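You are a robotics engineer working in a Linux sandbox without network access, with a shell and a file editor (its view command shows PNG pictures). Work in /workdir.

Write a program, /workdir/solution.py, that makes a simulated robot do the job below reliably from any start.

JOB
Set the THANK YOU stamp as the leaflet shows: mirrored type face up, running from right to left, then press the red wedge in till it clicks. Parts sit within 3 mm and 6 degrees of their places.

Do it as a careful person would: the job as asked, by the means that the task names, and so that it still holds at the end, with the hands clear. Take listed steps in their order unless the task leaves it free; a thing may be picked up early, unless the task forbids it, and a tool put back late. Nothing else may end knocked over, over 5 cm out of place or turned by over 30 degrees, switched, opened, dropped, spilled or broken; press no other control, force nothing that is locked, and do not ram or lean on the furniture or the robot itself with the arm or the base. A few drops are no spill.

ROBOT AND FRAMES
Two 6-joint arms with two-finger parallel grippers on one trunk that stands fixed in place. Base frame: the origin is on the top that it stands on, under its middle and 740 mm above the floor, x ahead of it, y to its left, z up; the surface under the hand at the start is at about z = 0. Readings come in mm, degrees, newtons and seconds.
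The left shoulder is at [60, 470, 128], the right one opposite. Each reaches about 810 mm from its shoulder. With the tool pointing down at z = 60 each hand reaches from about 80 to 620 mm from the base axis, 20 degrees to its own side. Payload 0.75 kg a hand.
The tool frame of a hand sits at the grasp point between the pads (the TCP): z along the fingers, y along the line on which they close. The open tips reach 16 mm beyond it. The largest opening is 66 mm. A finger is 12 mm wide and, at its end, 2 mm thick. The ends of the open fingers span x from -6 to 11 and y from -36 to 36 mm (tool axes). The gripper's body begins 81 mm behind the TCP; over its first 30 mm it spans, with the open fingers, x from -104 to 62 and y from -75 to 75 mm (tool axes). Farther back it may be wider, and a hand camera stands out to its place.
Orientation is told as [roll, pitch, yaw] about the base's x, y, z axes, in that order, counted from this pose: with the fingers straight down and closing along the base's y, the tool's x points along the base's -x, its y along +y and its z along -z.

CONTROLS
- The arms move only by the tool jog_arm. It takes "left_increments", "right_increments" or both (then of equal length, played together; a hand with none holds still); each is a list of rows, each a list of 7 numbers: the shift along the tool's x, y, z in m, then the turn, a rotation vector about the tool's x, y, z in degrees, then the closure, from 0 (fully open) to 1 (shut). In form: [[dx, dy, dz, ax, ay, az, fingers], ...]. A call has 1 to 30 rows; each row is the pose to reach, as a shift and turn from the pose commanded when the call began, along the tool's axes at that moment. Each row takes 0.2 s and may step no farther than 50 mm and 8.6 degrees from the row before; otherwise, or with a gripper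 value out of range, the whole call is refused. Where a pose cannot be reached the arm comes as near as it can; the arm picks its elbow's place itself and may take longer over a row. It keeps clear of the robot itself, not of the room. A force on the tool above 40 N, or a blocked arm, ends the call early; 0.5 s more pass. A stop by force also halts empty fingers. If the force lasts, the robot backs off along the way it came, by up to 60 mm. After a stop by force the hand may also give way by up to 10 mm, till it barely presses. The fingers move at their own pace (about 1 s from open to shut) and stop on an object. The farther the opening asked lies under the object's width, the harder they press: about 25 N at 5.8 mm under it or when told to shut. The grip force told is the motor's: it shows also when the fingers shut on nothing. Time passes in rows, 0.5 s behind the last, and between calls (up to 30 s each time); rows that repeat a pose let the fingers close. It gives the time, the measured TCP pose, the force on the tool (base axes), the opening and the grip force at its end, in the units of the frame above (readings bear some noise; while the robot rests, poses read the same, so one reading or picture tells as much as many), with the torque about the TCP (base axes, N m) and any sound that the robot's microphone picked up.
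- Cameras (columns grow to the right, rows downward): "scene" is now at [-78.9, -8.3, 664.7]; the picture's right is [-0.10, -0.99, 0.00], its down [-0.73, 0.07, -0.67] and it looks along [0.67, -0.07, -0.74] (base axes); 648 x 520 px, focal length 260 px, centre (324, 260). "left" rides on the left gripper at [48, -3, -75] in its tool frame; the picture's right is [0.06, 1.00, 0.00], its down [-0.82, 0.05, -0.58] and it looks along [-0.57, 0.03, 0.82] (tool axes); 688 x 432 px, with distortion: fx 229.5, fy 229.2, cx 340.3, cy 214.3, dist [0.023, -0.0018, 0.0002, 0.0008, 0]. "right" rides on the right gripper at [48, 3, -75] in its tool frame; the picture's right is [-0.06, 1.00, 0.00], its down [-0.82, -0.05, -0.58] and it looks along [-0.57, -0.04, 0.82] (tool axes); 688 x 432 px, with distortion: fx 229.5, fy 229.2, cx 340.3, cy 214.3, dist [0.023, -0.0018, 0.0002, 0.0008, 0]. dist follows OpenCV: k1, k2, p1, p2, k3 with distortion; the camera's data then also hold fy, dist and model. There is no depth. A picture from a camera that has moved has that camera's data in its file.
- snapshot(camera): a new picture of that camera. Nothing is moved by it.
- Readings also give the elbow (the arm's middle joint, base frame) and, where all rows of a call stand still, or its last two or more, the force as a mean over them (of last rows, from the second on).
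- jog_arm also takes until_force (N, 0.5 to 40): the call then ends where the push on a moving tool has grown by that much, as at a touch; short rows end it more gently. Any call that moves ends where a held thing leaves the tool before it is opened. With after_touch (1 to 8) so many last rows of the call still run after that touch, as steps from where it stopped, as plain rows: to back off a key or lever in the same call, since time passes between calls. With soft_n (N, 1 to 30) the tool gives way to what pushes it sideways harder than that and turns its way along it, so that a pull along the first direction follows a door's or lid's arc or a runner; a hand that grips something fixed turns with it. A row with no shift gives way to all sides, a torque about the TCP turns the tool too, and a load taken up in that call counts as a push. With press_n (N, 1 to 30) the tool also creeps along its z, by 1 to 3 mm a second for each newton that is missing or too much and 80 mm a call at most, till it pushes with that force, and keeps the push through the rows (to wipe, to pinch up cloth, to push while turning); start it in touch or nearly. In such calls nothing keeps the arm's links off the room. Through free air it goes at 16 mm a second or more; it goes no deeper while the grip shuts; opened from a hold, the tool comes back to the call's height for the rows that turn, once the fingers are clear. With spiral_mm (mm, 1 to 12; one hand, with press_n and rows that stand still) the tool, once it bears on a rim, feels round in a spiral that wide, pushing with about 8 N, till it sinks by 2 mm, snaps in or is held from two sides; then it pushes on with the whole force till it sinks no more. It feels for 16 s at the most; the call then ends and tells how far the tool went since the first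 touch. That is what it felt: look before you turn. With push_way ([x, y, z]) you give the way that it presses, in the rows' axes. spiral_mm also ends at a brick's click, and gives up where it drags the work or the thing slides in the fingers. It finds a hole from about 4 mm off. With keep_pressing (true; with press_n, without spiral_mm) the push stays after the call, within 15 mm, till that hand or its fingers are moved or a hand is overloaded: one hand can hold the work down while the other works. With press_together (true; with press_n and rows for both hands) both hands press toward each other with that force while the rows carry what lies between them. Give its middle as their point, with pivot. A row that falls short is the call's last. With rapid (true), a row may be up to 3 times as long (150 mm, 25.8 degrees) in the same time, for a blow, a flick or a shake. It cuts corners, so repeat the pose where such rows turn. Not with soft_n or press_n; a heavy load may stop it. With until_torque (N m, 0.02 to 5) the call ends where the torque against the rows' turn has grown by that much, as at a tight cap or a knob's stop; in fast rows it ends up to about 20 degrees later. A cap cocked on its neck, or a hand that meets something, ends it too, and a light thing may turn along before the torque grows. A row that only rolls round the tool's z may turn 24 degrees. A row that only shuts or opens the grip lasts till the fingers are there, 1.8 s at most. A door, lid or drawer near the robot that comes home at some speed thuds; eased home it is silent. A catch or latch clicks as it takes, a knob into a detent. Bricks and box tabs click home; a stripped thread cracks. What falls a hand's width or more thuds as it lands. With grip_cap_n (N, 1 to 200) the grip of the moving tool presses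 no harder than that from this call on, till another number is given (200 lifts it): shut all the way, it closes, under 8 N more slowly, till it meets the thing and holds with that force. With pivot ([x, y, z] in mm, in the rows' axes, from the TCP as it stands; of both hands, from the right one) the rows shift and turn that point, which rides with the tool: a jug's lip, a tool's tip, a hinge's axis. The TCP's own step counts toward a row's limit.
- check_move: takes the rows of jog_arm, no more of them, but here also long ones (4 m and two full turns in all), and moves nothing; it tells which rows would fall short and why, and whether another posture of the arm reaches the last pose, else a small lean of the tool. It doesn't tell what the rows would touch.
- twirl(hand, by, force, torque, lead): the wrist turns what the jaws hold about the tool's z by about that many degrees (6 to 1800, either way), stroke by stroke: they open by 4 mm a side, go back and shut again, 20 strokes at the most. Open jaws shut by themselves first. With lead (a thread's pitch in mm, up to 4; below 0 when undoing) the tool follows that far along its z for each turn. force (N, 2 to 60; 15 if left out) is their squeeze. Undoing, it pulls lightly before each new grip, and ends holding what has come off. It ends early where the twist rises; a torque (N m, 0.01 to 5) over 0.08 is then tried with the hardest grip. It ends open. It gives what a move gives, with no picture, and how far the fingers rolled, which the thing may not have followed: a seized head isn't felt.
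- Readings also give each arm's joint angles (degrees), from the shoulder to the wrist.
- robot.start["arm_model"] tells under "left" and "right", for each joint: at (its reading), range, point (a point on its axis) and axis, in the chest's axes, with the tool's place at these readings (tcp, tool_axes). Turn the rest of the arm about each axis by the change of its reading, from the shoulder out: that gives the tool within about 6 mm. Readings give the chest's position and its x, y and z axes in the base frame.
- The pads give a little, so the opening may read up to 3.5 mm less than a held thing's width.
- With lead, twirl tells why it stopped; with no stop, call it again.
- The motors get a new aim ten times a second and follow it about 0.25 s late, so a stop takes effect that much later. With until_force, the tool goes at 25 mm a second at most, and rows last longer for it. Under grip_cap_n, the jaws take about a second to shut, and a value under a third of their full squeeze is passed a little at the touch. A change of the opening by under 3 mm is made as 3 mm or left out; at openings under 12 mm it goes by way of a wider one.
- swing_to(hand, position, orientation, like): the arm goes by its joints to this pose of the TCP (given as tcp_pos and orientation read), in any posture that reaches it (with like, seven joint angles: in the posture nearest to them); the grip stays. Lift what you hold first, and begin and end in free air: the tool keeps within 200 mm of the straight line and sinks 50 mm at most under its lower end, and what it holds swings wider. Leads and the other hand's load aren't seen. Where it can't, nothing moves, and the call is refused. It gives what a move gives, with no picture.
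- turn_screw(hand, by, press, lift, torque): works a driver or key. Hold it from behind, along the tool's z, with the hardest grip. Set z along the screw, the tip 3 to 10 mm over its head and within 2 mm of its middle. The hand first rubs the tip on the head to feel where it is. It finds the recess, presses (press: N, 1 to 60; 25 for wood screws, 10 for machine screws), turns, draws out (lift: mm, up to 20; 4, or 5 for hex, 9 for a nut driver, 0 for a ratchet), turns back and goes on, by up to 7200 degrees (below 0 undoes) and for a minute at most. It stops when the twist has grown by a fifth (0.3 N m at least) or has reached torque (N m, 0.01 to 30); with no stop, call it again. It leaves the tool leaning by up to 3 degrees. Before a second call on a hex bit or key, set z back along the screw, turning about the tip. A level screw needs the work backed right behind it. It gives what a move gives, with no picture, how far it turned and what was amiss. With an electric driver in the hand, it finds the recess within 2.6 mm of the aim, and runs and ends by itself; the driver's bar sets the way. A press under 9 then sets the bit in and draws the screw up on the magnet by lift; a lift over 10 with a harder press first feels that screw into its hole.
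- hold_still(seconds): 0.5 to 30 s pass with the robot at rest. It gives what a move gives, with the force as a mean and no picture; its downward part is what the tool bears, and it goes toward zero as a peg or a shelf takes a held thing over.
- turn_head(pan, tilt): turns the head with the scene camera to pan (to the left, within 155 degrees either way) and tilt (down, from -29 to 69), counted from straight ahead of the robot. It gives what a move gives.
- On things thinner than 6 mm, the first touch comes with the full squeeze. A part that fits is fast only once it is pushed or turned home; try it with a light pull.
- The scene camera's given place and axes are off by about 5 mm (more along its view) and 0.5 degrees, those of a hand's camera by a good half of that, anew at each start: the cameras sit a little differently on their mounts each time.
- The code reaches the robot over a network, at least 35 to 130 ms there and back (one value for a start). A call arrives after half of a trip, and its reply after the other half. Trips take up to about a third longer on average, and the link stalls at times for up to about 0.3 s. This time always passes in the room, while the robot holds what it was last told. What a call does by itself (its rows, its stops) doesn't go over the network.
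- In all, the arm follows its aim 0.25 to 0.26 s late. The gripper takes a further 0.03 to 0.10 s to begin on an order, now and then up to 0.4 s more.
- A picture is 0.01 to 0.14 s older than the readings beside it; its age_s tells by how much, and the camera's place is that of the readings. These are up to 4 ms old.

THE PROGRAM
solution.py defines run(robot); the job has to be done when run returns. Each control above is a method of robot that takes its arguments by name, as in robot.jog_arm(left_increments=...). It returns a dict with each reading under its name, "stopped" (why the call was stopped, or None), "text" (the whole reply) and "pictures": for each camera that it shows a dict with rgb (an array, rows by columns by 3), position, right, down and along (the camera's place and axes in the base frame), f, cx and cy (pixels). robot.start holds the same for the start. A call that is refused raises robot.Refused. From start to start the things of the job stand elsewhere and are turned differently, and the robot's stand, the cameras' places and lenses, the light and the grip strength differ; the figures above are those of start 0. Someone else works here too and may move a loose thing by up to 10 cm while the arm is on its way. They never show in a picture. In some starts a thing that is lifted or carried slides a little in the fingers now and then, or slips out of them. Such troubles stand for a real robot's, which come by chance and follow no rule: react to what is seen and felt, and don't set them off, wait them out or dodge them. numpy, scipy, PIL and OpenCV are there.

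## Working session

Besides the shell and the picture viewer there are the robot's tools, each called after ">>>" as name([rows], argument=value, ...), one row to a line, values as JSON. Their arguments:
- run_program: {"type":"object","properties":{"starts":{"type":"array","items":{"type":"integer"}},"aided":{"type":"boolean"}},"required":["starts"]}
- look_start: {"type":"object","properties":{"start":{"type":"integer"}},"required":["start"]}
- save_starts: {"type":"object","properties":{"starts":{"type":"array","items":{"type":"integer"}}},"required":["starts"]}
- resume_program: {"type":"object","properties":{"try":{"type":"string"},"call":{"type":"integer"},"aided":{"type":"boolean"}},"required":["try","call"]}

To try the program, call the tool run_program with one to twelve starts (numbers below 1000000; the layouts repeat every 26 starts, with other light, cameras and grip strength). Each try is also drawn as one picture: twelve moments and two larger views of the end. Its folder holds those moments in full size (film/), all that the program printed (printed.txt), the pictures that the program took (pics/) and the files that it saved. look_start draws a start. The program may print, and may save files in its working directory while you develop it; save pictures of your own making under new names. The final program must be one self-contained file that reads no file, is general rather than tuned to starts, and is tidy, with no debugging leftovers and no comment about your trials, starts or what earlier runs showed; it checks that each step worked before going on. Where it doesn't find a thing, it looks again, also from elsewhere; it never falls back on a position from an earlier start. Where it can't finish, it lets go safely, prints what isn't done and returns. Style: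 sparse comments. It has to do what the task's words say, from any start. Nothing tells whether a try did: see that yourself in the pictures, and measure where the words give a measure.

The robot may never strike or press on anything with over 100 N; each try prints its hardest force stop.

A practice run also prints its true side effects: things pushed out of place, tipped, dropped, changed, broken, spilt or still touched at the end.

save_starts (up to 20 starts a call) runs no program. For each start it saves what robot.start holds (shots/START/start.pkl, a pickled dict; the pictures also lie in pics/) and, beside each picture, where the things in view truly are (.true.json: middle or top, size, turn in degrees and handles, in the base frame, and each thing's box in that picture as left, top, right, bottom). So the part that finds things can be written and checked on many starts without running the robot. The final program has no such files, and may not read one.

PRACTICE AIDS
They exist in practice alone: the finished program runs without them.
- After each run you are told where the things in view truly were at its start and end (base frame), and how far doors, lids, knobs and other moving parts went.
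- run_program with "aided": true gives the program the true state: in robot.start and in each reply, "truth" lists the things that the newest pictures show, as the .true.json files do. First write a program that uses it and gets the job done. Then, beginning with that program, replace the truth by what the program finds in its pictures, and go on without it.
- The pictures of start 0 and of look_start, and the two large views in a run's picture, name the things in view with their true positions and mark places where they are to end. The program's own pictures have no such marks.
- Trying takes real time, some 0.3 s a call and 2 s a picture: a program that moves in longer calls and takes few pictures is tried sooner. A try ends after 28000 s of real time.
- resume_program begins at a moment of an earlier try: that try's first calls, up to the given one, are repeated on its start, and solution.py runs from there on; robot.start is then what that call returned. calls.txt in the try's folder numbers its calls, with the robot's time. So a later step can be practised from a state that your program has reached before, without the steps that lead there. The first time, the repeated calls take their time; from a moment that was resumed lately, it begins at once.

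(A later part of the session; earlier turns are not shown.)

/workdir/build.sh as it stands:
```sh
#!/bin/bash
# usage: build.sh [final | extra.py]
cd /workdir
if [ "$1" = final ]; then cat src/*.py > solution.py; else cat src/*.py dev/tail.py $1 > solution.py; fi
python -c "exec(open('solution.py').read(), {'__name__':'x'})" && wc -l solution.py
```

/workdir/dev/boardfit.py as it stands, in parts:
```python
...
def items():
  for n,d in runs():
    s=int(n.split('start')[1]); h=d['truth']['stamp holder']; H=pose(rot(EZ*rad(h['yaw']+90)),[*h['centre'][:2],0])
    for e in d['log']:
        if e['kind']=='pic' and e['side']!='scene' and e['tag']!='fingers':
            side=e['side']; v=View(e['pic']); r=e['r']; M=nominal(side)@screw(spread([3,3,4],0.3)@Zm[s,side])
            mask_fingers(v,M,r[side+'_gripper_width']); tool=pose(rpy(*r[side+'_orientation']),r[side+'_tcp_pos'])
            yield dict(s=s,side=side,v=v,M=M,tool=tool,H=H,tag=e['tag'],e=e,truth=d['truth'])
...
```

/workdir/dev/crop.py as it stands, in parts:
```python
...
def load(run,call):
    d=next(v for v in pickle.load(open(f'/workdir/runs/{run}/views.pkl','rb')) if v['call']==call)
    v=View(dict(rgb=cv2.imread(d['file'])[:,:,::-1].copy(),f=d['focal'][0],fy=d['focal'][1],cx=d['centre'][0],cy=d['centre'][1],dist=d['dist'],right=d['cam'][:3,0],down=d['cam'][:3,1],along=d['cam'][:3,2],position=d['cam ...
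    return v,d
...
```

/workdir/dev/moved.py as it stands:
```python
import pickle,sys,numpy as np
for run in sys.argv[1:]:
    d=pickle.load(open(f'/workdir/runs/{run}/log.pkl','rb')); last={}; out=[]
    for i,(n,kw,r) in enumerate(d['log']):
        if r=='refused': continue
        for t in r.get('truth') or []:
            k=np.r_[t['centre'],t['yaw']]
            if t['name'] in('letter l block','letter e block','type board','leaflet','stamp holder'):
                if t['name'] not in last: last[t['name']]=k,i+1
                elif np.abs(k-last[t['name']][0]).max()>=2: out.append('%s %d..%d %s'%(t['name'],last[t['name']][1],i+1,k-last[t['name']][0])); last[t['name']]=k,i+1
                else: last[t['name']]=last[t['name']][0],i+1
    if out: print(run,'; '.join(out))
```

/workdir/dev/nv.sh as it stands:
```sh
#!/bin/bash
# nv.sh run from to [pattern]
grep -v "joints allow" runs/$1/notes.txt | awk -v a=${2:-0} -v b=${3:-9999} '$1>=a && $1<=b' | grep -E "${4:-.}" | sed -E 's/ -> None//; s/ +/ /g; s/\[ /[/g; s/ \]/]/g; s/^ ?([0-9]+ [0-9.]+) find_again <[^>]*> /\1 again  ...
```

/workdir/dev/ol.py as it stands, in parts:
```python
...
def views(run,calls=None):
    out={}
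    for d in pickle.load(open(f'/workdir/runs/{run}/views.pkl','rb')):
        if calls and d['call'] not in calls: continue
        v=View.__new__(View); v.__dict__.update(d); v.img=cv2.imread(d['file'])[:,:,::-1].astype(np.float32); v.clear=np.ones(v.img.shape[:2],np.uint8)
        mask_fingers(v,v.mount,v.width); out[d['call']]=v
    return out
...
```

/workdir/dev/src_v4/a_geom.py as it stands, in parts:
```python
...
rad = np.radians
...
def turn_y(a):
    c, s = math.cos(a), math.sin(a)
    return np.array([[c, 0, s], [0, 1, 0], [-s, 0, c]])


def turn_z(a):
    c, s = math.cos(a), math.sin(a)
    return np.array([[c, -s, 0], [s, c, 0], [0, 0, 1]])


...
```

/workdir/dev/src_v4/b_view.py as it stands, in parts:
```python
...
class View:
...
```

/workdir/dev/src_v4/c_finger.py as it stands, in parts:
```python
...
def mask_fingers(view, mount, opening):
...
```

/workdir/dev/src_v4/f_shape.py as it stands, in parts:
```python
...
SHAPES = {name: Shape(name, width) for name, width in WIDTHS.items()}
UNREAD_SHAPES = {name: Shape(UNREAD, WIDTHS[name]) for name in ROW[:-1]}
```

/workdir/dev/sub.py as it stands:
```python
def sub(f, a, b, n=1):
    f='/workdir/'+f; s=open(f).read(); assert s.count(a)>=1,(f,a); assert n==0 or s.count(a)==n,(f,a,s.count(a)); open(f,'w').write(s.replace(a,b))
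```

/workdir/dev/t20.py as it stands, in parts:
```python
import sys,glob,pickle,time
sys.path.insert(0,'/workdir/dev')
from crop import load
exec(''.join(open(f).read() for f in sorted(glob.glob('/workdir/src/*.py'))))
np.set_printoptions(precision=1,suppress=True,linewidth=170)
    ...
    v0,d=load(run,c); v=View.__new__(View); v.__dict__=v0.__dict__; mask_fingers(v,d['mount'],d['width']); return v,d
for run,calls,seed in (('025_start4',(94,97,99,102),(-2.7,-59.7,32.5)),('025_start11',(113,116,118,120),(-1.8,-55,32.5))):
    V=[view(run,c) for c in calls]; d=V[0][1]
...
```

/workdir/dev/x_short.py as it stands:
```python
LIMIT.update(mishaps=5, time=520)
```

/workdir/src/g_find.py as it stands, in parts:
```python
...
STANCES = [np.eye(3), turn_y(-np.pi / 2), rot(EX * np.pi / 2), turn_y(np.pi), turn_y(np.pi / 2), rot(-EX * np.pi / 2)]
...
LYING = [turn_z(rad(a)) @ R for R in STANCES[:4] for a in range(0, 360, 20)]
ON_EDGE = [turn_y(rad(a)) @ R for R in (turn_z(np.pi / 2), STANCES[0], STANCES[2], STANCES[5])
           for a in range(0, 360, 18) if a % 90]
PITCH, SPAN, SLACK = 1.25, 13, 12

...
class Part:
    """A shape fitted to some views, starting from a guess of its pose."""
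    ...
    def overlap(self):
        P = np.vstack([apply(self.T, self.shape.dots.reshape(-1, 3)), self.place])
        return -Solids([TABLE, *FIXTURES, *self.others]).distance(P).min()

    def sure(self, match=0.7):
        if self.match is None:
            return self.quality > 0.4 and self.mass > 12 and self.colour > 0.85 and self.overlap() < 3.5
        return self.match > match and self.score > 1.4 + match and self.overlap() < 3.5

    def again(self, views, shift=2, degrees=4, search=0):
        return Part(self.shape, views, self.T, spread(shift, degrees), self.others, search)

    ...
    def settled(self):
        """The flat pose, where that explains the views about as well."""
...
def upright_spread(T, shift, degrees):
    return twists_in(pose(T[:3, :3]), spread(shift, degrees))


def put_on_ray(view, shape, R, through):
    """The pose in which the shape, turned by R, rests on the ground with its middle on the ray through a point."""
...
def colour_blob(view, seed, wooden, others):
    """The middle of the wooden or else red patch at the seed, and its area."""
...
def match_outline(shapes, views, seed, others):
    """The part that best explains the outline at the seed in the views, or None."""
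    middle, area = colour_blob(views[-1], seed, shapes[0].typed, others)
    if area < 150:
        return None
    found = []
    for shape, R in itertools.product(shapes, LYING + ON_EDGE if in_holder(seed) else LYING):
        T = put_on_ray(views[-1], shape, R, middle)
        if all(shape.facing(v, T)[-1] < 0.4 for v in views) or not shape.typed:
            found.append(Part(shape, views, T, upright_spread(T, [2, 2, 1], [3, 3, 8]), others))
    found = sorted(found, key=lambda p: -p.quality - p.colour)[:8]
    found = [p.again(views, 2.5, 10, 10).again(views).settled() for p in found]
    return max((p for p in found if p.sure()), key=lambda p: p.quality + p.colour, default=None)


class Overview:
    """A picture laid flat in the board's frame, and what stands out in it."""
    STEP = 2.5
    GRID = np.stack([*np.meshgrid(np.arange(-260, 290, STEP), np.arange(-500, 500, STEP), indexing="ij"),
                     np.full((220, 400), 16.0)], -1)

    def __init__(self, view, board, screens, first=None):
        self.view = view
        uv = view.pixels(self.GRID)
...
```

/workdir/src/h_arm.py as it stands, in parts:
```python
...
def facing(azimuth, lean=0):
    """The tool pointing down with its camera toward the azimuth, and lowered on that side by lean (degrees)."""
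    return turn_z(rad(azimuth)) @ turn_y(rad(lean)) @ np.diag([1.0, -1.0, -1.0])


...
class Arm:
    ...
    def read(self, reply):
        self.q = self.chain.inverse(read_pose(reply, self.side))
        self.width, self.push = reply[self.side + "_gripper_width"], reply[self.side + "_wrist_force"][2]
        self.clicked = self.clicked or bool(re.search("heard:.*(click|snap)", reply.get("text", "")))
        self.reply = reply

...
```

>>> run_program(starts=[39,40,41,42,44,45,46,47,48,49,50,51], aided=true)

```text
start 39: the program ran to its end; ended at 697 s after 404 calls; force stops 0; side effects: none; picture: runs/027_start39/film.png
truly, at the start (base frame, mm): letter t block middle [441.0, 306.0, 12.0], turned 146.0 degrees; letter h block middle [185.0, -292.0, 12.0], turned -81.0 degrees; letter a block middle [314.0, -321.0, 12.0], turned -172.0 degrees; letter n block middle [270.0, 352.0, 12.0], turned 11.0 degrees; letter k block middle [382.0, -259.0, 20.0], turned 126.0 degrees; heart block middle [329.0, 177.0, 20.0], turned 25.0 degrees; letter y block middle [439.0, 199.0, 12.0], turned 5.0 degrees; letter o block middle [315.0, 357.0, 12.0], turned 58.0 degrees; letter u block middle [210.0, -201.0, 12.0], turned -11.0 degrees; locking wedge middle [303.0, -211.0, 15.0], turned -63.0 degrees; letter l block middle [357.0, -206.0, 20.0], turned -87.0 degrees; stamp holder middle [302.0, 7.0, 19.0], turned -90.0 degrees; type board middle [317.0, 7.0, 8.0], turned -90.0 degrees; letter e block middle [277.0, 220.0, 20.0], turned -95.0 degrees; leaflet middle [578.0, -89.0, 133.0], turned -92.0 degrees
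truly, at the end (base frame, mm): letter t block middle [301.0, -77.0, 32.0], turned -90.0 degrees; letter h block middle [301.0, -60.0, 32.0], turned -90.0 degrees; letter a block middle [301.0, -41.0, 32.0], turned -90.0 degrees; letter n block middle [302.0, -22.0, 32.0], turned 90.0 degrees; letter k block middle [301.0, -4.0, 32.0], turned -90.0 degrees; heart block middle [302.0, 16.0, 32.0], turned -90.0 degrees; letter y block middle [302.0, 35.0, 32.0], turned -90.0 degrees; letter o block middle [302.0, 54.0, 32.0], turned 90.0 degrees; letter u block middle [302.0, 74.0, 32.0], turned -90.0 degrees; locking wedge middle [302.0, 91.0, 31.0], turned -90.0 degrees; letter e block middle [277.0, 220.0, 20.0], turned -95.0 degrees; letter l block middle [357.0, -206.0, 20.0], turned -87.0 degrees; stamp holder middle [302.0, 7.0, 19.0], turned -90.0 degrees
The type is set and the wedge has clicked in.
calls 404 sim 697 real 1358 cpu 59 mishaps [' 89 set_in_row dropped', '192 set_in_row dropped', '238 set_aside dropped']

start 40: the program ran to its end; ended at 582 s after 358 calls; force stops 0; side effects: none; picture: runs/027_start40/film.png
truly, at the start (base frame, mm): letter t block middle [195.0, 180.0, 8.0], turned 17.0 degrees; letter h block middle [350.0, -322.0, 12.0], turned 92.0 degrees; letter a block middle [269.0, -321.0, 12.0], turned -60.0 degrees; letter n block middle [443.0, 292.0, 12.0], turned 141.0 degrees; letter k block middle [278.0, -247.0, 20.0], turned 31.0 degrees; heart block middle [447.0, 175.0, 12.0], turned 19.0 degrees; letter y block middle [267.0, 180.0, 20.0], turned -15.0 degrees; letter o block middle [444.0, 225.0, 12.0], turned 108.0 degrees; letter u block middle [403.0, -308.0, 12.0], turned 65.0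 degrees; locking wedge middle [278.0, -172.0, 15.0], turned 22.0 degrees; stamp holder middle [302.0, 7.0, 19.0], turned -90.0 degrees; type board middle [317.0, 7.0, 8.0], turned -90.0 degrees; letter e block middle [277.0, 220.0, 20.0], turned -95.0 degrees; letter l block middle [357.0, -206.0, 20.0], turned -87.0 degrees; leaflet middle [580.0, -56.0, 133.0], turned -91.0 degrees
truly, at the end (base frame, mm): letter t block middle [302.0, -78.0, 32.0], turned -90.0 degrees; letter h block middle [302.0, -60.0, 32.0], turned 90.0 degrees; letter a block middle [301.0, -41.0, 32.0], turned -90.0 degrees; letter n block middle [302.0, -22.0, 32.0], turned 90.0 degrees; letter k block middle [302.0, -4.0, 32.0], turned -90.0 degrees; heart block middle [302.0, 16.0, 32.0], turned -90.0 degrees; letter y block middle [302.0, 35.0, 32.0], turned -90.0 degrees; letter o block middle [302.0, 54.0, 32.0], turned 90.0 degrees; letter u block middle [302.0, 74.0, 32.0], turned -90.0 degrees; locking wedge middle [302.0, 91.0, 31.0], turned -90.0 degrees; letter e block middle [277.0, 220.0, 20.0], turned -95.0 degrees; letter l block middle [357.0, -206.0, 20.0], turned -87.0 degrees; stamp holder middle [302.0, 7.0, 19.0], turned -90.0 degrees
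The type is set and the wedge has clicked in.
calls 358 sim 582 real 1170 cpu 44 mishaps ['241 set_aside dropped', '262 set_in_row dropped', '278 set_in_row dropped']

start 41: the program ran to its end; ended at 629 s after 364 calls; force stops 0; side effects: none; picture: runs/027_start41/film.png
truly, at the start (base frame, mm): letter t block middle [379.0, 204.0, 12.0], turned -17.0 degrees; letter h block middle [231.0, -196.0, 20.0], turned 54.0 degrees; letter a block middle [275.0, -372.0, 12.0], turned 131.0 degrees; letter n block middle [378.0, 254.0, 16.0], turned -80.0 degrees; letter k block middle [255.0, -301.0, 20.0], turned 14.0 degrees; heart block middle [389.0, 155.0, 12.0], turned 82.0 degrees; letter y block middle [239.0, 307.0, 12.0], turned -144.0 degrees; letter o block middle [367.0, 302.0, 12.0], turned -141.0 degrees; letter u block middle [263.0, -258.0, 20.0], turned 140.0 degrees; locking wedge middle [202.0, -287.0, 15.0], turned 150.0 degrees; stamp holder middle [252.0, -43.0, 19.0], turned -90.0 degrees; letter e block middle [227.0, 170.0, 20.0], turned -95.0 degrees; type board middle [267.0, -43.0, 8.0], turned -90.0 degrees; letter l block middle [307.0, -256.0, 20.0], turned -87.0 degrees; leaflet middle [504.0, -146.0, 133.0], turned -97.0 degrees
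truly, at the end (base frame, mm): letter t block middle [252.0, -127.0, 32.0], turned -90.0 degrees; letter h block middle [252.0, -109.0, 32.0], turned 90.0 degrees; letter a block middle [252.0, -90.0, 32.0], turned -90.0 degrees; letter n block middle [252.0, -72.0, 32.0], turned -90.0 degrees; letter k block middle [252.0, -54.0, 32.0], turned -90.0 degrees; heart block middle [252.0, -34.0, 32.0], turned -90.0 degrees; letter y block middle [252.0, -15.0, 32.0], turned -90.0 degrees; letter o block middle [252.0, 4.0, 32.0], turned -90.0 degrees; letter u block middle [252.0, 24.0, 32.0], turned -90.0 degrees; locking wedge middle [252.0, 42.0, 31.0], turned -90.0 degrees; letter l block middle [307.0, -256.0, 20.0], turned -87.0 degrees; letter e block middle [227.0, 170.0, 20.0], turned -95.0 degrees; leaflet middle [504.0, -146.0, 133.0], turned -97.0 degrees; stamp holder middle [252.0, -43.0, 19.0], turned -90.0 degrees; type board middle [267.0, -43.0, 8.0], turned -90.0 degrees
The type is set and the wedge has clicked in.
calls 364 sim 629 real 1266 cpu 48 mishaps ['147 set_in_row dropped', '187 set_in_row dropped', '281 set_aside dropped']

start 42: the program ran to its end; ended at 774 s after 455 calls; force stops 0; side effects: none; picture: runs/027_start42/film.png
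truly, at the start (base frame, mm): letter t block middle [304.0, 298.0, 20.0], turned 176.0 degrees; letter h block middle [218.0, -147.0, 20.0], turned -130.0 degrees; letter a block middle [244.0, -222.0, 20.0], turned -107.0 degrees; letter n block middle [296.0, 207.0, 20.0], turned 157.0 degrees; letter k block middle [267.0, -155.0, 20.0], turned -53.0 degrees; heart block middle [212.0, 394.0, 12.0], turned 119.0 degrees; letter y block middle [256.0, 398.0, 12.0], turned -82.0 degrees; letter o block middle [388.0, 291.0, 12.0], turned -56.0 degrees; letter u block middle [329.0, -282.0, 9.0], turned -139.0 degrees; locking wedge middle [181.0, -270.0, 7.0], turned 76.0 degrees; letter l block middle [307.0, -156.0, 20.0], turned -87.0 degrees; leaflet middle [513.0, 29.0, 133.0], turned -86.0 degrees; stamp holder middle [252.0, 57.0, 19.0], turned -90.0 degrees; letter e block middle [227.0, 270.0, 20.0], turned -95.0 degrees; type board middle [267.0, 57.0, 8.0], turned -90.0 degrees
truly, at the end (base frame, mm): letter t block middle [253.0, -28.0, 32.0], turned -90.0 degrees; letter h block middle [253.0, -10.0, 32.0], turned 90.0 degrees; letter a block middle [252.0, 9.0, 32.0], turned -90.0 degrees; letter n block middle [253.0, 27.0, 32.0], turned 90.0 degrees; letter k block middle [252.0, 46.0, 32.0], turned -90.0 degrees; heart block middle [252.0, 65.0, 32.0], turned -90.0 degrees; letter y block middle [252.0, 85.0, 32.0], turned -90.0 degrees; letter o block middle [253.0, 103.0, 32.0], turned -90.0 degrees; letter u block middle [253.0, 123.0, 32.0], turned -90.0 degrees; locking wedge middle [253.0, 141.0, 31.0], turned 90.0 degrees; letter e block middle [227.0, 270.0, 20.0], turned -95.0 degrees; letter l block middle [307.0, -156.0, 20.0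], turned -87.0 degrees; stamp holder middle [252.0, 56.0, 19.0], turned -90.0 degrees; type board middle [267.0, 57.0, 8.0], turned -90.0 degrees
The type is set and the wedge has clicked in.
calls 455 sim 774 real 1555 cpu 86 mishaps [' 63 set_in_row dropped', '145 set_in_row dropped', '160 set_in_row dropped']

start 44: the program ran to its end; ended at 569 s after 338 calls; force stops 0; side effects: none; picture: runs/027_start44/film.png
truly, at the start (base frame, mm): letter t block middle [148.0, 292.0, 12.0], turned 173.0 degrees; letter h block middle [57.0, -232.0, 12.0], turned 75.0 degrees; letter a block middle [220.0, -379.0, 9.0], turned 34.0 degrees; letter n block middle [176.0, 211.0, 20.0], turned -163.0 degrees; letter k block middle [127.0, -208.0, 20.0], turned -94.0 degrees; heart block middle [293.0, 304.0, 12.0], turned 105.0 degrees; letter y block middle [173.0, 123.0, 20.0], turned 151.0 degrees; letter o block middle [292.0, 217.0, 12.0], turned 93.0 degrees; letter u block middle [200.0, -306.0, 20.0], turned -140.0 degrees; locking wedge middle [116.0, -272.0, 15.0], turned 88.0 degrees; letter l block middle [207.0, -256.0, 20.0], turned -87.0 degrees; leaflet middle [403.0, -42.0, 133.0], turned -92.0 degrees; stamp holder middle [152.0, -43.0, 19.0], turned -90.0 degrees; type board middle [167.0, -43.0, 8.0], turned -90.0 degrees; letter e block middle [127.0, 170.0, 20.0], turned -95.0 degrees
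truly, at the end (base frame, mm): letter t block middle [152.0, -127.0, 32.0], turned -90.0 degrees; letter h block middle [152.0, -110.0, 32.0], turned 90.0 degrees; letter a block middle [152.0, -91.0, 32.0], turned -90.0 degrees; letter n block middle [152.0, -72.0, 32.0], turned -90.0 degrees; letter k block middle [152.0, -54.0, 32.0], turned -90.0 degrees; heart block middle [152.0, -34.0, 32.0], turned -90.0 degrees; letter y block middle [152.0, -15.0, 32.0], turned -90.0 degrees; letter o block middle [152.0, 4.0, 32.0], turned 90.0 degrees; letter u block middle [152.0, 24.0, 32.0], turned -90.0 degrees; locking wedge middle [152.0, 42.0, 31.0], turned -90.0 degrees; letter l block middle [207.0, -256.0, 20.0], turned -87.0 degrees; letter e block middle [127.0, 170.0, 20.0], turned -95.0 degrees; leaflet middle [403.0, -42.0, 133.0], turned -92.0 degrees; stamp holder middle [152.0, -43.0, 19.0], turned -90.0 degrees; type board middle [167.0, -43.0, 8.0], turned -90.0 degrees
The type is set and the wedge has clicked in.
calls 338 sim 568 real 1145 cpu 47 mishaps [' 92 set_aside dropped', '114 set_aside dropped', '119 set_aside dropped']

start 45: the program ran to its end; ended at 484 s after 308 calls; force stops 0; side effects: none; picture: runs/027_start45/film.png
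truly, at the start (base frame, mm): letter t block middle [211.0, 210.0, 20.0], turned 1.0 degrees; letter h block middle [190.0, -204.0, 20.0], turned 76.0 degrees; letter a block middle [227.0, -258.0, 20.0], turned -67.0 degrees; letter n block middle [196.0, 271.0, 20.0], turned -135.0 degrees; letter k block middle [214.0, -308.0, 16.0], turned -38.0 degrees; heart block middle [280.0, 356.0, 12.0], turned -132.0 degrees; letter y block middle [185.0, 336.0, 12.0], turned 147.0 degrees; letter o block middle [231.0, 354.0, 12.0], turned -169.0 degrees; letter u block middle [108.0, -273.0, 12.0], turned 82.0 degrees; locking wedge middle [226.0, -163.0, 15.0], turned -118.0 degrees; leaflet middle [464.0, 26.0, 133.0], turned -87.0 degrees; stamp holder middle [202.0, 7.0, 19.0], turned -90.0 degrees; type board middle [217.0, 7.0, 8.0], turned -90.0 degrees; letter l block middle [257.0, -206.0, 20.0], turned -87.0 degrees; letter e block middle [177.0, 220.0, 20.0], turned -95.0 degrees
truly, at the end (base frame, mm): letter t block middle [203.0, -78.0, 32.0], turned -90.0 degrees; letter h block middle [202.0, -60.0, 32.0], turned 90.0 degrees; letter a block middle [202.0, -41.0, 32.0], turned -90.0 degrees; letter n block middle [203.0, -23.0, 32.0], turned -90.0 degrees; letter k block middle [202.0, -4.0, 32.0], turned -90.0 degrees; heart block middle [202.0, 15.0, 32.0], turned -90.0 degrees; letter y block middle [203.0, 35.0, 32.0], turned -90.0 degrees; letter o block middle [202.0, 53.0, 32.0], turned 90.0 degrees; letter u block middle [203.0, 73.0, 32.0], turned -90.0 degrees; locking wedge middle [202.0, 91.0, 31.0], turned -90.0 degrees; letter e block middle [177.0, 220.0, 20.0], turned -95.0 degrees; letter l block middle [257.0, -206.0, 20.0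], turned -87.0 degrees; stamp holder middle [202.0, 6.0, 19.0], turned -90.0 degrees; type board middle [217.0, 7.0, 8.0], turned -90.0 degrees
The type is set and the wedge has clicked in.
calls 308 sim 484 real 1025 cpu 38 mishaps []

start 46: the program ran to its end; ended at 521 s after 323 calls; force stops 0; side effects: none; picture: runs/027_start46/film.png
truly, at the start (base frame, mm): letter t block middle [370.0, 218.0, 20.0], turned -52.0 degrees; letter h block middle [185.0, -205.0, 20.0], turned 157.0 degrees; letter a block middle [206.0, -269.0, 12.0], turned 151.0 degrees; letter n block middle [362.0, 404.0, 12.0], turned -58.0 degrees; letter k block middle [169.0, -185.0, 20.0], turned 118.0 degrees; heart block middle [239.0, 406.0, 12.0], turned -19.0 degrees; letter y block middle [359.0, 362.0, 12.0], turned 110.0 degrees; letter o block middle [298.0, 372.0, 16.0], turned -151.0 degrees; letter u block middle [366.0, -240.0, 12.0], turned 141.0 degrees; locking wedge middle [217.0, -209.0, 15.0], turned 144.0 degrees; letter l block middle [262.0, -160.0, 20.0], turned -99.0 degrees; stamp holder middle [252.0, 60.0, 19.0], turned -102.0 degrees; type board middle [267.0, 57.0, 8.0], turned -102.0 degrees; letter e block middle [272.0, 274.0, 20.0], turned -107.0 degrees; leaflet middle [530.0, 48.0, 133.0], turned -89.0 degrees
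truly, at the end (base frame, mm): letter t block middle [236.0, -23.0, 32.0], turned -102.0 degrees; letter h block middle [239.0, -5.0, 32.0], turned -102.0 degrees; letter a block middle [243.0, 13.0, 32.0], turned -102.0 degrees; letter n block middle [247.0, 31.0, 32.0], turned -102.0 degrees; letter k block middle [251.0, 49.0, 32.0], turned -102.0 degrees; heart block middle [255.0, 68.0, 32.0], turned -102.0 degrees; letter y block middle [259.0, 87.0, 32.0], turned -102.0 degrees; letter o block middle [263.0, 105.0, 32.0], turned 78.0 degrees; letter u block middle [267.0, 125.0, 32.0], turned -102.0 degrees; locking wedge middle [271.0, 142.0, 31.0], turned -102.0 degrees; letter e block middle [272.0, 274.0, 20.0], turned -107.0 degrees; letter l block middle [262.0, -160.0, 20.0], turned -99.0 degrees; stamp holder middle [253.0, 60.0, 19.0], turned -102.0 degrees; type board middle [267.0, 57.0, 8.0], turned -102.0 degrees
The type is set and the wedge has clicked in.
calls 323 sim 521 real 1066 cpu 40 mishaps ['167 set_in_row dropped', '225 set_aside dropped', '276 set_aside dropped']

start 47: the program ran to its end; ended at 610 s after 381 calls; force stops 0; side effects: none; picture: runs/027_start47/film.png
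truly, at the start (base frame, mm): letter t block middle [226.0, 220.0, 20.0], turned -125.0 degrees; letter h block middle [214.0, -164.0, 20.0], turned 15.0 degrees; letter a block middle [232.0, -120.0, 20.0], turned -77.0 degrees; letter n block middle [309.0, 406.0, 12.0], turned 144.0 degrees; letter k block middle [279.0, -251.0, 12.0], turned 31.0 degrees; heart block middle [339.0, 220.0, 12.0], turned -132.0 degrees; letter y block middle [255.0, 396.0, 12.0], turned -128.0 degrees; letter o block middle [342.0, 350.0, 12.0], turned -48.0 degrees; letter u block middle [139.0, -248.0, 12.0], turned 112.0 degrees; locking wedge middle [253.0, -201.0, 15.0], turned 90.0 degrees; letter l block middle [300.0, -143.0, 20.0], turned -75.0 degrees; leaflet middle [472.0, 57.0, 133.0], turned -90.0 degrees; stamp holder middle [202.0, 54.0, 19.0], turned -78.0 degrees; type board middle [217.0, 57.0, 8.0], turned -78.0 degrees; letter e block middle [134.0, 257.0, 20.0], turned -83.0 degrees
truly, at the end (base frame, mm): letter t block middle [219.0, -29.0, 32.0], turned -78.0 degrees; letter h block middle [216.0, -11.0, 32.0], turned 102.0 degrees; letter a block middle [212.0, 7.0, 32.0], turned -78.0 degrees; letter n block middle [208.0, 26.0, 32.0], turned 102.0 degrees; letter k block middle [204.0, 43.0, 32.0], turned -78.0 degrees; heart block middle [201.0, 63.0, 32.0], turned -78.0 degrees; letter y block middle [197.0, 82.0, 32.0], turned -78.0 degrees; letter o block middle [193.0, 100.0, 32.0], turned 102.0 degrees; letter u block middle [189.0, 119.0, 32.0], turned -78.0 degrees; locking wedge middle [185.0, 137.0, 31.0], turned -78.0 degrees; letter e block middle [134.0, 257.0, 20.0], turned -83.0 degrees; letter l block middle [300.0, -144.0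, 20.0], turned -75.0 degrees; stamp holder middle [202.0, 54.0, 19.0], turned -78.0 degrees; type board middle [217.0, 57.0, 8.0], turned -78.0 degrees; leaflet middle [472.0, 57.0, 133.0], turned -90.0 degrees
The type is set and the wedge has clicked in.
calls 381 sim 610 real 1246 cpu 48 mishaps [' 45 set_in_row dropped', '232 set_in_row dropped']

start 48: the program ran to its end; ended at 672 s after 408 calls; force stops 0; side effects: none; picture: runs/027_start48/film.png
truly, at the start (base frame, mm): letter t block middle [227.0, 111.0, 20.0], turned -98.0 degrees; letter h block middle [141.0, -215.0, 20.0], turned 59.0 degrees; letter a block middle [150.0, -358.0, 12.0], turned 39.0 degrees; letter n block middle [61.0, 145.0, 12.0], turned -2.0 degrees; letter k block middle [61.0, -281.0, 12.0], turned -4.0 degrees; heart block middle [229.0, 290.0, 12.0], turned -14.0 degrees; letter y block middle [116.0, 99.0, 20.0], turned -90.0 degrees; letter o block middle [207.0, 207.0, 20.0], turned -134.0 degrees; letter u block middle [207.0, -208.0, 20.0], turned -85.0 degrees; locking wedge middle [158.0, -295.0, 15.0], turned -176.0 degrees; letter l block middle [207.0, -256.0, 20.0], turned -87.0 degrees; posy board middle [422.0, -785.0, 16.0], turned -90.0 degrees; long-stemmed paper rose middle [507.0, -845.0, 60.0], turned -90.0 degrees
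truly, at the end (base frame, mm): letter t block middle [153.0, -127.0, 32.0], turned -90.0 degrees; letter h block middle [153.0, -109.0, 32.0], turned 90.0 degrees; letter a block middle [153.0, -90.0, 32.0], turned -90.0 degrees; letter n block middle [153.0, -71.0, 32.0], turned -90.0 degrees; letter k block middle [152.0, -53.0, 32.0], turned -90.0 degrees; heart block middle [152.0, -33.0, 32.0], turned -90.0 degrees; letter y block middle [152.0, -14.0, 32.0], turned -90.0 degrees; letter o block middle [153.0, 4.0, 32.0], turned -90.0 degrees; letter u block middle [153.0, 24.0, 32.0], turned -90.0 degrees; locking wedge middle [152.0, 42.0, 31.0], turned -90.0 degrees; letter l block middle [207.0, -256.0, 20.0], turned -87.0 degrees; letter e block middle [127.0, 170.0, 20.0], turned -95.0 degrees; stamp holder middle [152.0, -43.0, 19.0], turned -90.0 degrees; type board middle [167.0, -43.0, 8.0], turned -90.0 degrees; leaflet middle [399.0, 16.0, 133.0], turned -85.0 degrees
The type is set and the wedge has clicked in.
calls 408 sim 672 real 1392 cpu 58 mishaps [' 50 set_in_row dropped', ' 71 set_aside dropped', '109 set_aside dropped']

start 49: the program ran to its end; ended at 416 s after 271 calls; force stops 0; side effects: none; picture: runs/027_start49/film.png
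truly, at the start (base frame, mm): letter t block middle [285.0, 178.0, 12.0], turned -120.0 degrees; letter h block middle [154.0, -179.0, 20.0], turned 122.0 degrees; letter a block middle [58.0, -260.0, 12.0], turned -176.0 degrees; letter n block middle [166.0, 247.0, 20.0], turned -80.0 degrees; letter k block middle [109.0, -155.0, 20.0], turned 106.0 degrees; heart block middle [241.0, 209.0, 20.0], turned -180.0 degrees; letter y block middle [181.0, 347.0, 12.0], turned -56.0 degrees; letter o block middle [151.0, 178.0, 20.0], turned 57.0 degrees; letter u block middle [184.0, -241.0, 20.0], turned -137.0 degrees; locking wedge middle [112.0, -244.0, 15.0], turned -180.0 degrees; leaflet middle [428.0, 80.0, 133.0], turned -93.0 degrees; letter l block middle [207.0, -206.0, 20.0], turned -87.0 degrees; stamp holder middle [152.0, 7.0, 19.0], turned -90.0 degrees; type board middle [167.0, 7.0, 8.0], turned -90.0 degrees; letter e block middle [127.0, 220.0, 20.0], turned -95.0 degrees
truly, at the end (base frame, mm): letter t block middle [153.0, -77.0, 32.0], turned -90.0 degrees; letter h block middle [152.0, -59.0, 32.0], turned 90.0 degrees; letter a block middle [153.0, -40.0, 32.0], turned -90.0 degrees; letter n block middle [153.0, -22.0, 32.0], turned -90.0 degrees; letter k block middle [152.0, -4.0, 32.0], turned -90.0 degrees; heart block middle [153.0, 16.0, 32.0], turned -90.0 degrees; letter y block middle [152.0, 35.0, 32.0], turned -90.0 degrees; letter o block middle [153.0, 54.0, 32.0], turned 90.0 degrees; letter u block middle [153.0, 74.0, 32.0], turned -89.0 degrees; locking wedge middle [152.0, 92.0, 31.0], turned -89.0 degrees; letter l block middle [207.0, -206.0, 20.0], turned -87.0 degrees; letter e block middle [127.0, 220.0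, 20.0], turned -95.0 degrees; leaflet middle [428.0, 80.0, 133.0], turned -93.0 degrees; stamp holder middle [152.0, 7.0, 19.0], turned -90.0 degrees
The type is set and the wedge has clicked in.
calls 271 sim 416 real 889 cpu 31 mishaps []

start 50: the program ran to its end; ended at 682 s after 414 calls; force stops 0; side effects: none; picture: runs/027_start50/film.png
truly, at the start (base frame, mm): letter t block middle [376.0, 167.0, 20.0], turned -149.0 degrees; letter h block middle [349.0, -316.0, 12.0], turned -118.0 degrees; letter a block middle [304.0, -241.0, 20.0], turned 86.0 degrees; letter n block middle [195.0, 254.0, 10.0], turned 155.0 degrees; letter k block middle [380.0, -315.0, 9.0], turned 63.0 degrees; heart block middle [337.0, 324.0, 12.0], turned -113.0 degrees; letter y block middle [440.0, 231.0, 12.0], turned -98.0 degrees; letter o block middle [407.0, 350.0, 12.0], turned -109.0 degrees; letter u block middle [359.0, -137.0, 20.0], turned -91.0 degrees; locking wedge middle [318.0, -199.0, 15.0], turned 151.0 degrees; letter l block middle [357.0, -206.0, 20.0], turned -87.0 degrees; letter e block middle [277.0, 220.0, 20.0], turned -95.0 degrees; stamp holder middle [302.0, 7.0, 19.0], turned -90.0 degrees; type board middle [317.0, 7.0, 8.0], turned -90.0 degrees; leaflet middle [571.0, 114.0, 133.0], turned -91.0 degrees
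truly, at the end (base frame, mm): letter t block middle [303.0, -78.0, 32.0], turned -90.0 degrees; letter h block middle [302.0, -60.0, 32.0], turned -90.0 degrees; letter a block middle [302.0, -41.0, 32.0], turned -90.0 degrees; letter n block middle [302.0, -22.0, 32.0], turned 90.0 degrees; letter k block middle [302.0, -4.0, 32.0], turned -90.0 degrees; heart block middle [302.0, 16.0, 32.0], turned -90.0 degrees; letter y block middle [302.0, 35.0, 32.0], turned -90.0 degrees; letter o block middle [303.0, 54.0, 32.0], turned -90.0 degrees; letter u block middle [302.0, 73.0, 32.0], turned -90.0 degrees; locking wedge middle [302.0, 91.0, 31.0], turned -89.0 degrees; letter e block middle [277.0, 220.0, 20.0], turned -95.0 degrees; letter l block middle [357.0, -206.0, 20.0], turned -87.0 degrees; stamp holder middle [302.0, 7.0, 19.0], turned -90.0 degrees; type board middle [317.0, 7.0, 8.0], turned -90.0 degrees
The type is set and the wedge has clicked in.
calls 414 sim 682 real 1371 cpu 56 mishaps [' 69 set_in_row dropped', '139 set_in_row dropped', '155 set_in_row dropped']

start 51: the program ran to its end; ended at 490 s after 191 calls; force stops 0; side effects: none; picture: runs/027_start51/film.png
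truly, at the start (base frame, mm): letter t block middle [404.0, 351.0, 12.0], turned 82.0 degrees; letter h block middle [376.0, -245.0, 20.0], turned 109.0 degrees; letter a block middle [357.0, -322.0, 12.0], turned 67.0 degrees; letter n block middle [245.0, 160.0, 20.0], turned 89.0 degrees; letter k block middle [212.0, -301.0, 12.0], turned 30.0 degrees; heart block middle [380.0, 273.0, 20.0], turned 24.0 degrees; letter y block middle [308.0, 260.0, 20.0], turned 145.0 degrees; letter o block middle [264.0, 354.0, 12.0], turned 78.0 degrees; letter u block middle [207.0, -201.0, 16.0], turned 58.0 degrees; locking wedge middle [319.0, -181.0, 15.0], turned 5.0 degrees; stamp holder middle [302.0, 7.0, 19.0], turned -90.0 degrees; type board middle [317.0, 7.0, 8.0], turned -90.0 degrees; letter l block middle [357.0, -206.0, 20.0], turned -87.0 degrees; letter e block middle [277.0, 220.0, 20.0], turned -95.0 degrees; leaflet middle [563.0, -89.0, 133.0], turned -95.0 degrees
truly, at the end (base frame, mm): letter t block middle [474.0, 89.0, 15.0], turned 150.0 degrees; letter h block middle [376.0, -245.0, 20.0], turned 109.0 degrees; letter a block middle [357.0, -322.0, 12.0], turned 67.0 degrees; letter n block middle [245.0, 160.0, 20.0], turned 89.0 degrees; letter k block middle [212.0, -301.0, 12.0], turned 30.0 degrees; heart block middle [380.0, 273.0, 20.0], turned 24.0 degrees; letter y block middle [308.0, 260.0, 20.0], turned 145.0 degrees; letter o block middle [264.0, 354.0, 12.0], turned 78.0 degrees; letter u block middle [207.0, -201.0, 16.0], turned 58.0 degrees; locking wedge middle [319.0, -181.0, 15.0], turned 5.0 degrees; letter e block middle [277.0, 220.0, 20.0], turned -95.0 degrees; letter l block middle [357.0, -206.0, 20.0],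 turned -87.0 degrees; stamp holder middle [302.0, 7.0, 19.0], turned -90.0 degrees
Not done: the T wasn't found; not seen in place: T, H, A, N, K, heart, Y, O, U, wedge; the wedge hasn't clicked
calls 191 sim 490 real 915 cpu 82 mishaps [' 44 set_in_row dropped']
```

```bash
cd /workdir; W=170 dev/nv.sh 027_start51 40 200 'DROP|examine|take|survey|MISH|clear|TEXT' | head -50; python dev/moved.py $(ls runs | grep -E '^027_'); ls runs/027_start51/pics | grep 'scene.png'
```

```text
41 73.4 took True 
 42 78.6 DROP T [88. 50. 74.]
 44 80.8 MISHAP set_in_row dropped
 45 82.0 > survey T
 57 114.5 examine [155.5 77.9 12.5] (5.5s)
 62 129.2 examine [52.5 -301.6 12.5] (1.7s)
 68 145.0 examine [81.6 240.8 20.5] (1.7s)
 76 172.8 examine [84.1 -280.5 20.5] (3.1s)
 80 184.2 examine [0. -84. 33.] (1.5s)
 88 213.1 examine [0. -63. 33.] (5.7s)
 94 229.8 examine [0. -42. 33.] (5.8s)
100 248.0 examine [0. -21. 33.] (5.3s)
107 270.6 examine [0. 0. 33.] (5.1s)
115 300.4 examine [0. 21. 33.] (5.2s)
124 331.4 examine [0. 42. 33.] (4.6s)
130 350.1 examine [0. 63. 33.] (4.8s)
137 370.6 examine [0. 84. 33.] (3.6s)
151 406.6 examine [155.5 70.4 12.5] (4.7s)
155 418.2 examine [84.1 235.8 20.5] (1.5s)
160 432.1 examine [47.4 -301.6 12.5] (1.4s)
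000_scene.png
005_scene.png
059_scene.png
175_scene.png
199_scene.png
201_scene.png
```

```bash
cd /workdir; W=170 dev/nv.sh 027_start51 45 58 'look'; OMP_NUM_THREADS=1 T=120 python dev/replay.py 027_start51 | tail -1; python dev/crop.py /tmp/a.png $(W=170 dev/nv.sh 027_start51 45 57 'look_at' | awk '{print "027_start51:"$1":172,82,15:70"}')
```

```text
 49 90.3 look_at [155.5 77.9 12.5] None -> view[88. 118. 180.] 
 51 94.6 look_at [155.5 77.9 12.5] -> view[156. 204. 126.] 
 54 104.5 look_at [155.5 77.9 12.5] -> view[89. -37. 127.] 
 57 114.5 look_at [155.5 77.9 12.5] -> view[28. 77. 126.] 
027_start51 18
```

View /tmp/a.png

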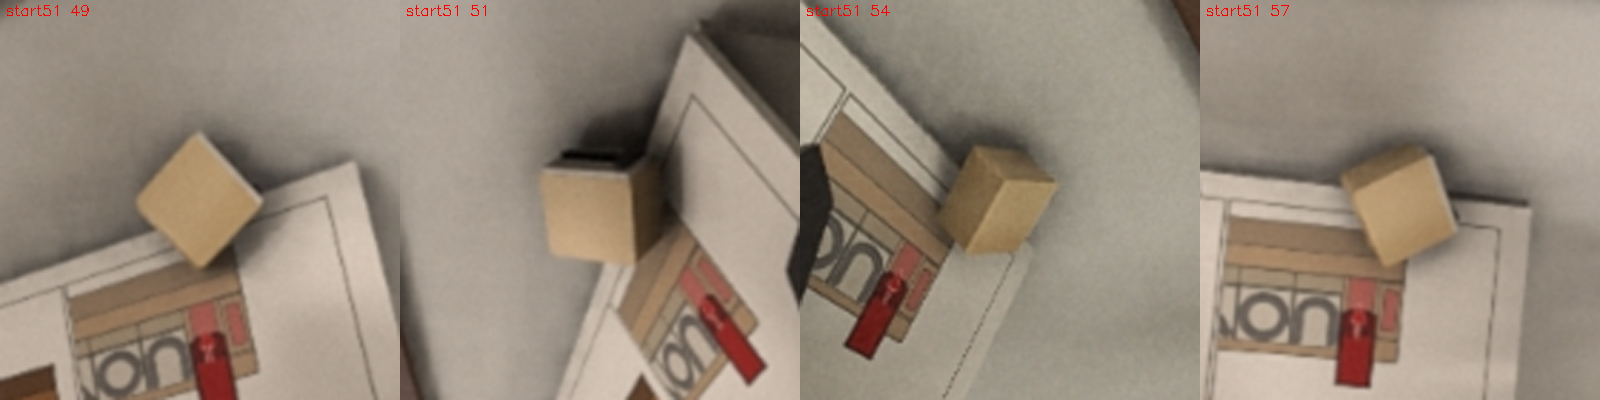

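```bash
cd /workdir; cat > dev/t21.py <<'E'
import sys,glob,pickle,time
sys.path.insert(0,'/workdir/dev')
from crop import load
exec(''.join(open(f).read() for f in sorted(glob.glob('/workdir/src/*.py'))))
np.set_printoptions(precision=1,suppress=True,linewidth=170)
def view(run,c):
    v0,d=load(run,c); v=View.__new__(View); v.__dict__=v0.__dict__; mask_fingers(v,d['mount'],d['width']); return v,d
def mo(shapes, views, seed, others, turns, deg, keep):
    middle, area = colour_blob(views[-1], seed, shapes[0].typed, others)
    if area < 150: return None
    found = []
    for shape, R in itertools.product(shapes, turns):
        T = put_on_ray(views[-1], shape, R, middle)
        if all(shape.facing(v, T)[-1] < 0.4 for v in views) or not shape.typed:
            found.append(Part(shape, views, T, upright_spread(T, [2.5, 2.5, 2], deg), others))
    found = sorted(found, key=lambda p: -p.quality - p.colour)[:keep]
    found = [p.again(views, 2.5, 10, 10).again(views).settled() for p in found]
    return max((p for p in found if p.sure()), key=lambda p: p.quality + p.colour, default=None)
for run,calls,seed,n in (('025_start4',(94,97,99,102),(-2.7,-59.7,32.5),'H'),('025_start11',(113,116,118,120),(-1.8,-55,32.5),'H'),('027_start51',(49,51,54,57),(155.5,77.9,12.5),'T')):
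    V=[view(run,c) for c in calls]; d=V[0][1]
    others=[(T,SHAPES[n].box) for n,T in d['parts'].items()]
    print(run,d['truth'][n])
    for k in (3,4):
      for N,s in ((300,0),(300,1),(600,2),(600,3)):
        t=time.time(); p=mo([UNREAD_SHAPES[n]],[v for v,_ in V[:k]],np.array(seed),others,Rotation.random(N,random_state=s).as_matrix(),10,12)
        print(k,N,p and (p.place,p.T[:3,2],'%.2f %.2f %.1f'%(p.quality,p.colour,p.overlap())),round(time.time()-t,1))
E
OMP_NUM_THREADS=1 python dev/t21.py
```

```text
025_start4 (array([ -1., -61.,  36.]), 91.0, 141)
3 300 (array([ -1.1, -61.7,  35.3]), array([-0.6, -0.1, -0.8]), '0.47 1.00 0.6') 2.0
3 300 (array([ -1.1, -61.7,  35.4]), array([-0.6, -0.1, -0.8]), '0.47 0.99 0.4') 1.9
3 600 (array([ -1.1, -61.6,  35.5]), array([-0.6, -0. , -0.8]), '0.47 0.99 0.3') 3.1
3 600 (array([ -1.1, -61.6,  35.5]), array([-0.6, -0. , -0.8]), '0.47 0.99 0.4') 2.8
4 300 (array([ -1. , -61.6,  35.6]), array([-0.6, -0. , -0.8]), '0.49 0.99 0.2') 1.9
4 300 (array([ -1.1, -61.6,  35.6]), array([-0.6, -0. , -0.8]), '0.49 0.99 -0.0') 1.9
4 600 (array([ -1.1, -61.6,  35.6]), array([-0.6, -0. , -0.8]), '0.49 0.99 0.0') 3.2
4 600 (array([ -1.1, -61.6,  35.6]), array([-0.6, -0. , -0.8]), '0.50 0.99 -0.1') 3.2
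025_start11 (array([ -1. , -58. ,  35.5]), -91.0, 148)
3 300 (array([ -0.8, -58.5,  35.5]), array([ 0.5, -0. , -0.9]), '0.57 0.99 -0.3') 1.8
3 300 (array([ -0.8, -58.5,  35.5]), array([ 0.5, -0. , -0.9]), '0.57 0.99 -0.3') 1.6
3 600 (array([ -0.8, -58.5,  35.5]), array([ 0.5, -0. , -0.9]), '0.57 0.99 -0.3') 3.0
3 600 (array([ -0.8, -58.5,  35.5]), array([ 0.5, -0. , -0.9]), '0.57 0.99 -0.3') 3.0
4 300 (array([ -0.9, -58.6,  35.4]), array([ 0.5, -0. , -0.8]), '0.53 0.99 -0.3') 2.2
4 300 (array([ -2. , -58.6,  35.6]), array([-0.8,  0. , -0.5]), '0.46 0.99 -0.1') 2.1
4 600 None 3.5
4 600 None 3.2
027_start51 (array([172. ,  82. ,  15.5]), 150.0, 117)
3 300 (array([171.8,  82.4,  15.4]), array([-0.2,  0.9, -0.4]), '0.51 1.00 -1.4') 1.6
3 300 (array([171.8,  82.4,  15.4]), array([-0.2,  0.9, -0.5]), '0.51 1.00 -1.4') 1.6
3 600 (array([171.8,  82.4,  15.4]), array([-0.2,  0.9, -0.4]), '0.51 1.00 -1.4') 2.9
3 600 (array([171.8,  82.4,  15.4]), array([-0.2,  0.9, -0.4]), '0.51 1.00 -1.4') 2.9
4 300 (array([171.7,  82.2,  15.3]), array([-0.2,  0.9, -0.4]), '0.51 1.00 -1.4') 2.1
4 300 (array([171.7,  82.2,  15.3]), array([-0.2,  0.9, -0.4]), '0.51 1.00 -1.4') 2.1
4 600 (array([171.7,  82.2,  15.3]), array([-0.2,  0.9, -0.4]), '0.51 1.00 -1.4') 3.7
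4 600 (array([171.7,  82.2,  15.3]), array([-0.2,  0.9, -0.4]), '0.51 1.00 -1.4') 3.5
```

```bash
cd /workdir; python - <<'E'
import sys; sys.path.insert(0,'dev')
from sub import sub
sub('src/g_find.py','''ON_EDGE = [turn_y(rad(a)) @ R for R in (turn_z(np.pi / 2), STANCES[0], STANCES[2], STANCES[5])
           for a in range(0, 360, 18) if a % 90]
''','''TUMBLED = Rotation.from_quat(np.random.default_rng(0).normal(size=(360, 4))).as_matrix()
''')
s=open('src/g_find.py').read()
a=s.index('    if area < 150:\n'); b=s.index('class Overview')
s=s[:a]+'''    if area < 150:
        return None
    for turns, degrees in ((LYING, [3, 3, 8]), (TUMBLED, 10))[:len(views) - 1]:
        found = []
        for shape, R in itertools.product(shapes, turns):
            T = put_on_ray(views[-1], shape, R, middle)
            if all(shape.facing(v, T)[-1] < 0.4 for v in views) or not shape.typed:
                found.append(Part(shape, views, T, upright_spread(T, [2, 2, 1], degrees), others))
        found = sorted(found, key=lambda p: -p.quality - p.colour)[:10]
        found = [p.again(views, 2.5, 10, 10).again(views).settled() for p in found]
        if any(p.sure() for p in found):
            return max((p for p in found if p.sure()), key=lambda p: p.quality + p.colour)
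    return None


'''+s[b:]
open('src/g_find.py','w').write(s)
sub('src/g_find.py','"""The part that best explains the outline at the seed in the views, or None."""','"""The part that best explains the outline at the seed in two or more views, or None."""')
E
OMP_NUM_THREADS=1 python dev/t20.py; echo "LIMIT.update(mishaps=5, time=330)" > dev/x_short.py; ./build.sh dev/x_short.py
```

```text
025_start4 (array([ -1., -61.,  36.]), 91.0, 141)
2 None 0.6
3 (array([ -1.1, -61.7,  35.4]), array([-0.6, -0.1, -0.8]), np.float64(0.47), np.float64(0.99), np.float64(0.4)) 2.6
4 (array([ -1.1, -61.6,  35.6]), array([-0.6, -0. , -0.8]), np.float64(0.5), np.float64(0.99), np.float64(-0.1)) 2.9
025_start11 (array([ -1. , -58. ,  35.5]), -91.0, 148)
2 None 0.6
3 (array([ -0.8, -58.5,  35.5]), array([ 0.5, -0. , -0.9]), np.float64(0.57), np.float64(0.99), np.float64(-0.3)) 2.5
4 (array([ -0.9, -58.6,  35.4]), array([ 0.5, -0. , -0.8]), np.float64(0.53), np.float64(0.99), np.float64(-0.3)) 2.8
1883 solution.py
```

>>> resume_program(try="027_start51", call=45, aided=true)

```text
start 51: the program ran to its end; ended at 413 s after 193 calls; force stops 0; side effects: type k is still touched; type k does not stay where it was left; picture: runs/028_start51/film.png
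truly, at the start (base frame, mm): letter t block middle [404.0, 351.0, 12.0], turned 82.0 degrees; letter h block middle [376.0, -245.0, 20.0], turned 109.0 degrees; letter a block middle [357.0, -322.0, 12.0], turned 67.0 degrees; letter n block middle [245.0, 160.0, 20.0], turned 89.0 degrees; letter k block middle [212.0, -301.0, 12.0], turned 30.0 degrees; heart block middle [380.0, 273.0, 20.0], turned 24.0 degrees; letter y block middle [308.0, 260.0, 20.0], turned 145.0 degrees; letter o block middle [264.0, 354.0, 12.0], turned 78.0 degrees; letter u block middle [207.0, -201.0, 16.0], turned 58.0 degrees; locking wedge middle [319.0, -181.0, 15.0], turned 5.0 degrees; stamp holder middle [302.0, 7.0, 19.0], turned -90.0 degrees; type board middle [317.0, 7.0, 8.0], turned -90.0 degrees; letter l block middle [357.0, -206.0, 20.0], turned -87.0 degrees; letter e block middle [277.0, 220.0, 20.0], turned -95.0 degrees; leaflet middle [563.0, -89.0, 133.0], turned -95.0 degrees
truly, at the end (base frame, mm): letter t block middle [302.0, -78.0, 32.0], turned -90.0 degrees; letter h block middle [302.0, -60.0, 32.0], turned 90.0 degrees; letter a block middle [302.0, -41.0, 32.0], turned -90.0 degrees; letter n block middle [303.0, -22.0, 32.0], turned 90.0 degrees; letter k block middle [300.0, 2.0, 51.0], turned -90.0 degrees; heart block middle [380.0, 273.0, 20.0], turned 24.0 degrees; letter y block middle [308.0, 260.0, 20.0], turned 145.0 degrees; letter o block middle [264.0, 354.0, 12.0], turned 78.0 degrees; letter u block middle [207.0, -201.0, 16.0], turned 58.0 degrees; locking wedge middle [319.0, -181.0, 15.0], turned 5.0 degrees; stamp holder middle [302.0, 7.0, 19.0], turned -90.0 degrees; type board middle [317.0, 7.0, 8.0], turned -90.0 degrees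; letter l block middle [357.0, -206.0, 20.0], turned -87.0 degrees; letter e block middle [277.0, 220.0, 20.0], turned -95.0 degrees; leaflet middle [563.0, -90.0, 133.0], turned -95.0 degrees
CK[0] > LIMIT['time']: raise TimeoutError('dev limit')
                                                                                         ^^^^^^^^^^^^^^^^^^^^^^^^^^^^^^^
TimeoutError: dev limit

calls 191 sim 413 real 629 cpu 28 mishaps ['191ack (most recent call last):\n  File "solutio']
```

```bash
cd /workdir; cp -r src dev/src_v5; ./build.sh final; python -m pyflakes solution.py 2>&1 | head; awk 'length>120{print FILENAME": "FNR": "length}' src/*.py | tr '\n' ';'; python - <<'E'
import ast,re,collections
src=open('/workdir/solution.py').read(); t=ast.parse(src)
words=collections.Counter(re.findall(r'[A-Za-z_][A-Za-z_0-9]*',src))
defs=set()
for n in ast.walk(t):
    if isinstance(n,(ast.FunctionDef,ast.ClassDef)): defs.add(n.name)
    if isinstance(n,ast.Name) and isinstance(n.ctx,ast.Store): defs.add(n.id)
    if isinstance(n,ast.Attribute) and isinstance(n.ctx,ast.Store): defs.add(n.attr)
    if isinstance(n,ast.arg): defs.add(n.arg)
print('\nonce:',[d for d in defs if words[d]<2])
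loads={n.attr for n in ast.walk(t) if isinstance(n,ast.Attribute) and isinstance(n.ctx,ast.Load)}
print('attr never read',{n.attr for n in ast.walk(t) if isinstance(n,ast.Attribute) and isinstance(n.ctx,ast.Store)}-loads)
for f in ast.walk(t):
    if isinstance(f,ast.FunctionDef):
        st={n.id for n in ast.walk(f) if isinstance(n,ast.Name) and isinstance(n.ctx,ast.Store)}|{a.arg for a in f.args.args}
        ld={n.id for n in ast.walk(f) if isinstance(n,ast.Name) and isinstance(n.ctx,ast.Load)}
        if st-ld-{'_','self'}: print(f.name,st-ld-{'_'})
E
```

```text
1799 solution.py
python3.13: No module named pyflakes
src/e_kin.py: 13: 123;src/f_shape.py: 47: 122;src/f_shape.py: 48: 125;src/f_shape.py: 141: 122;src/h_arm.py: 159: 124;src/i_plan.py: 6: 121;src/i_plan.py: 120: 123;src/i_plan.py: 128: 121;src/j_job.py: 151: 123;src/j_job.py: 462: 121;
once: ['run', 'LIGHT', 'on_level']
attr never read set()
stages {'k'}
takes {'k'}
```

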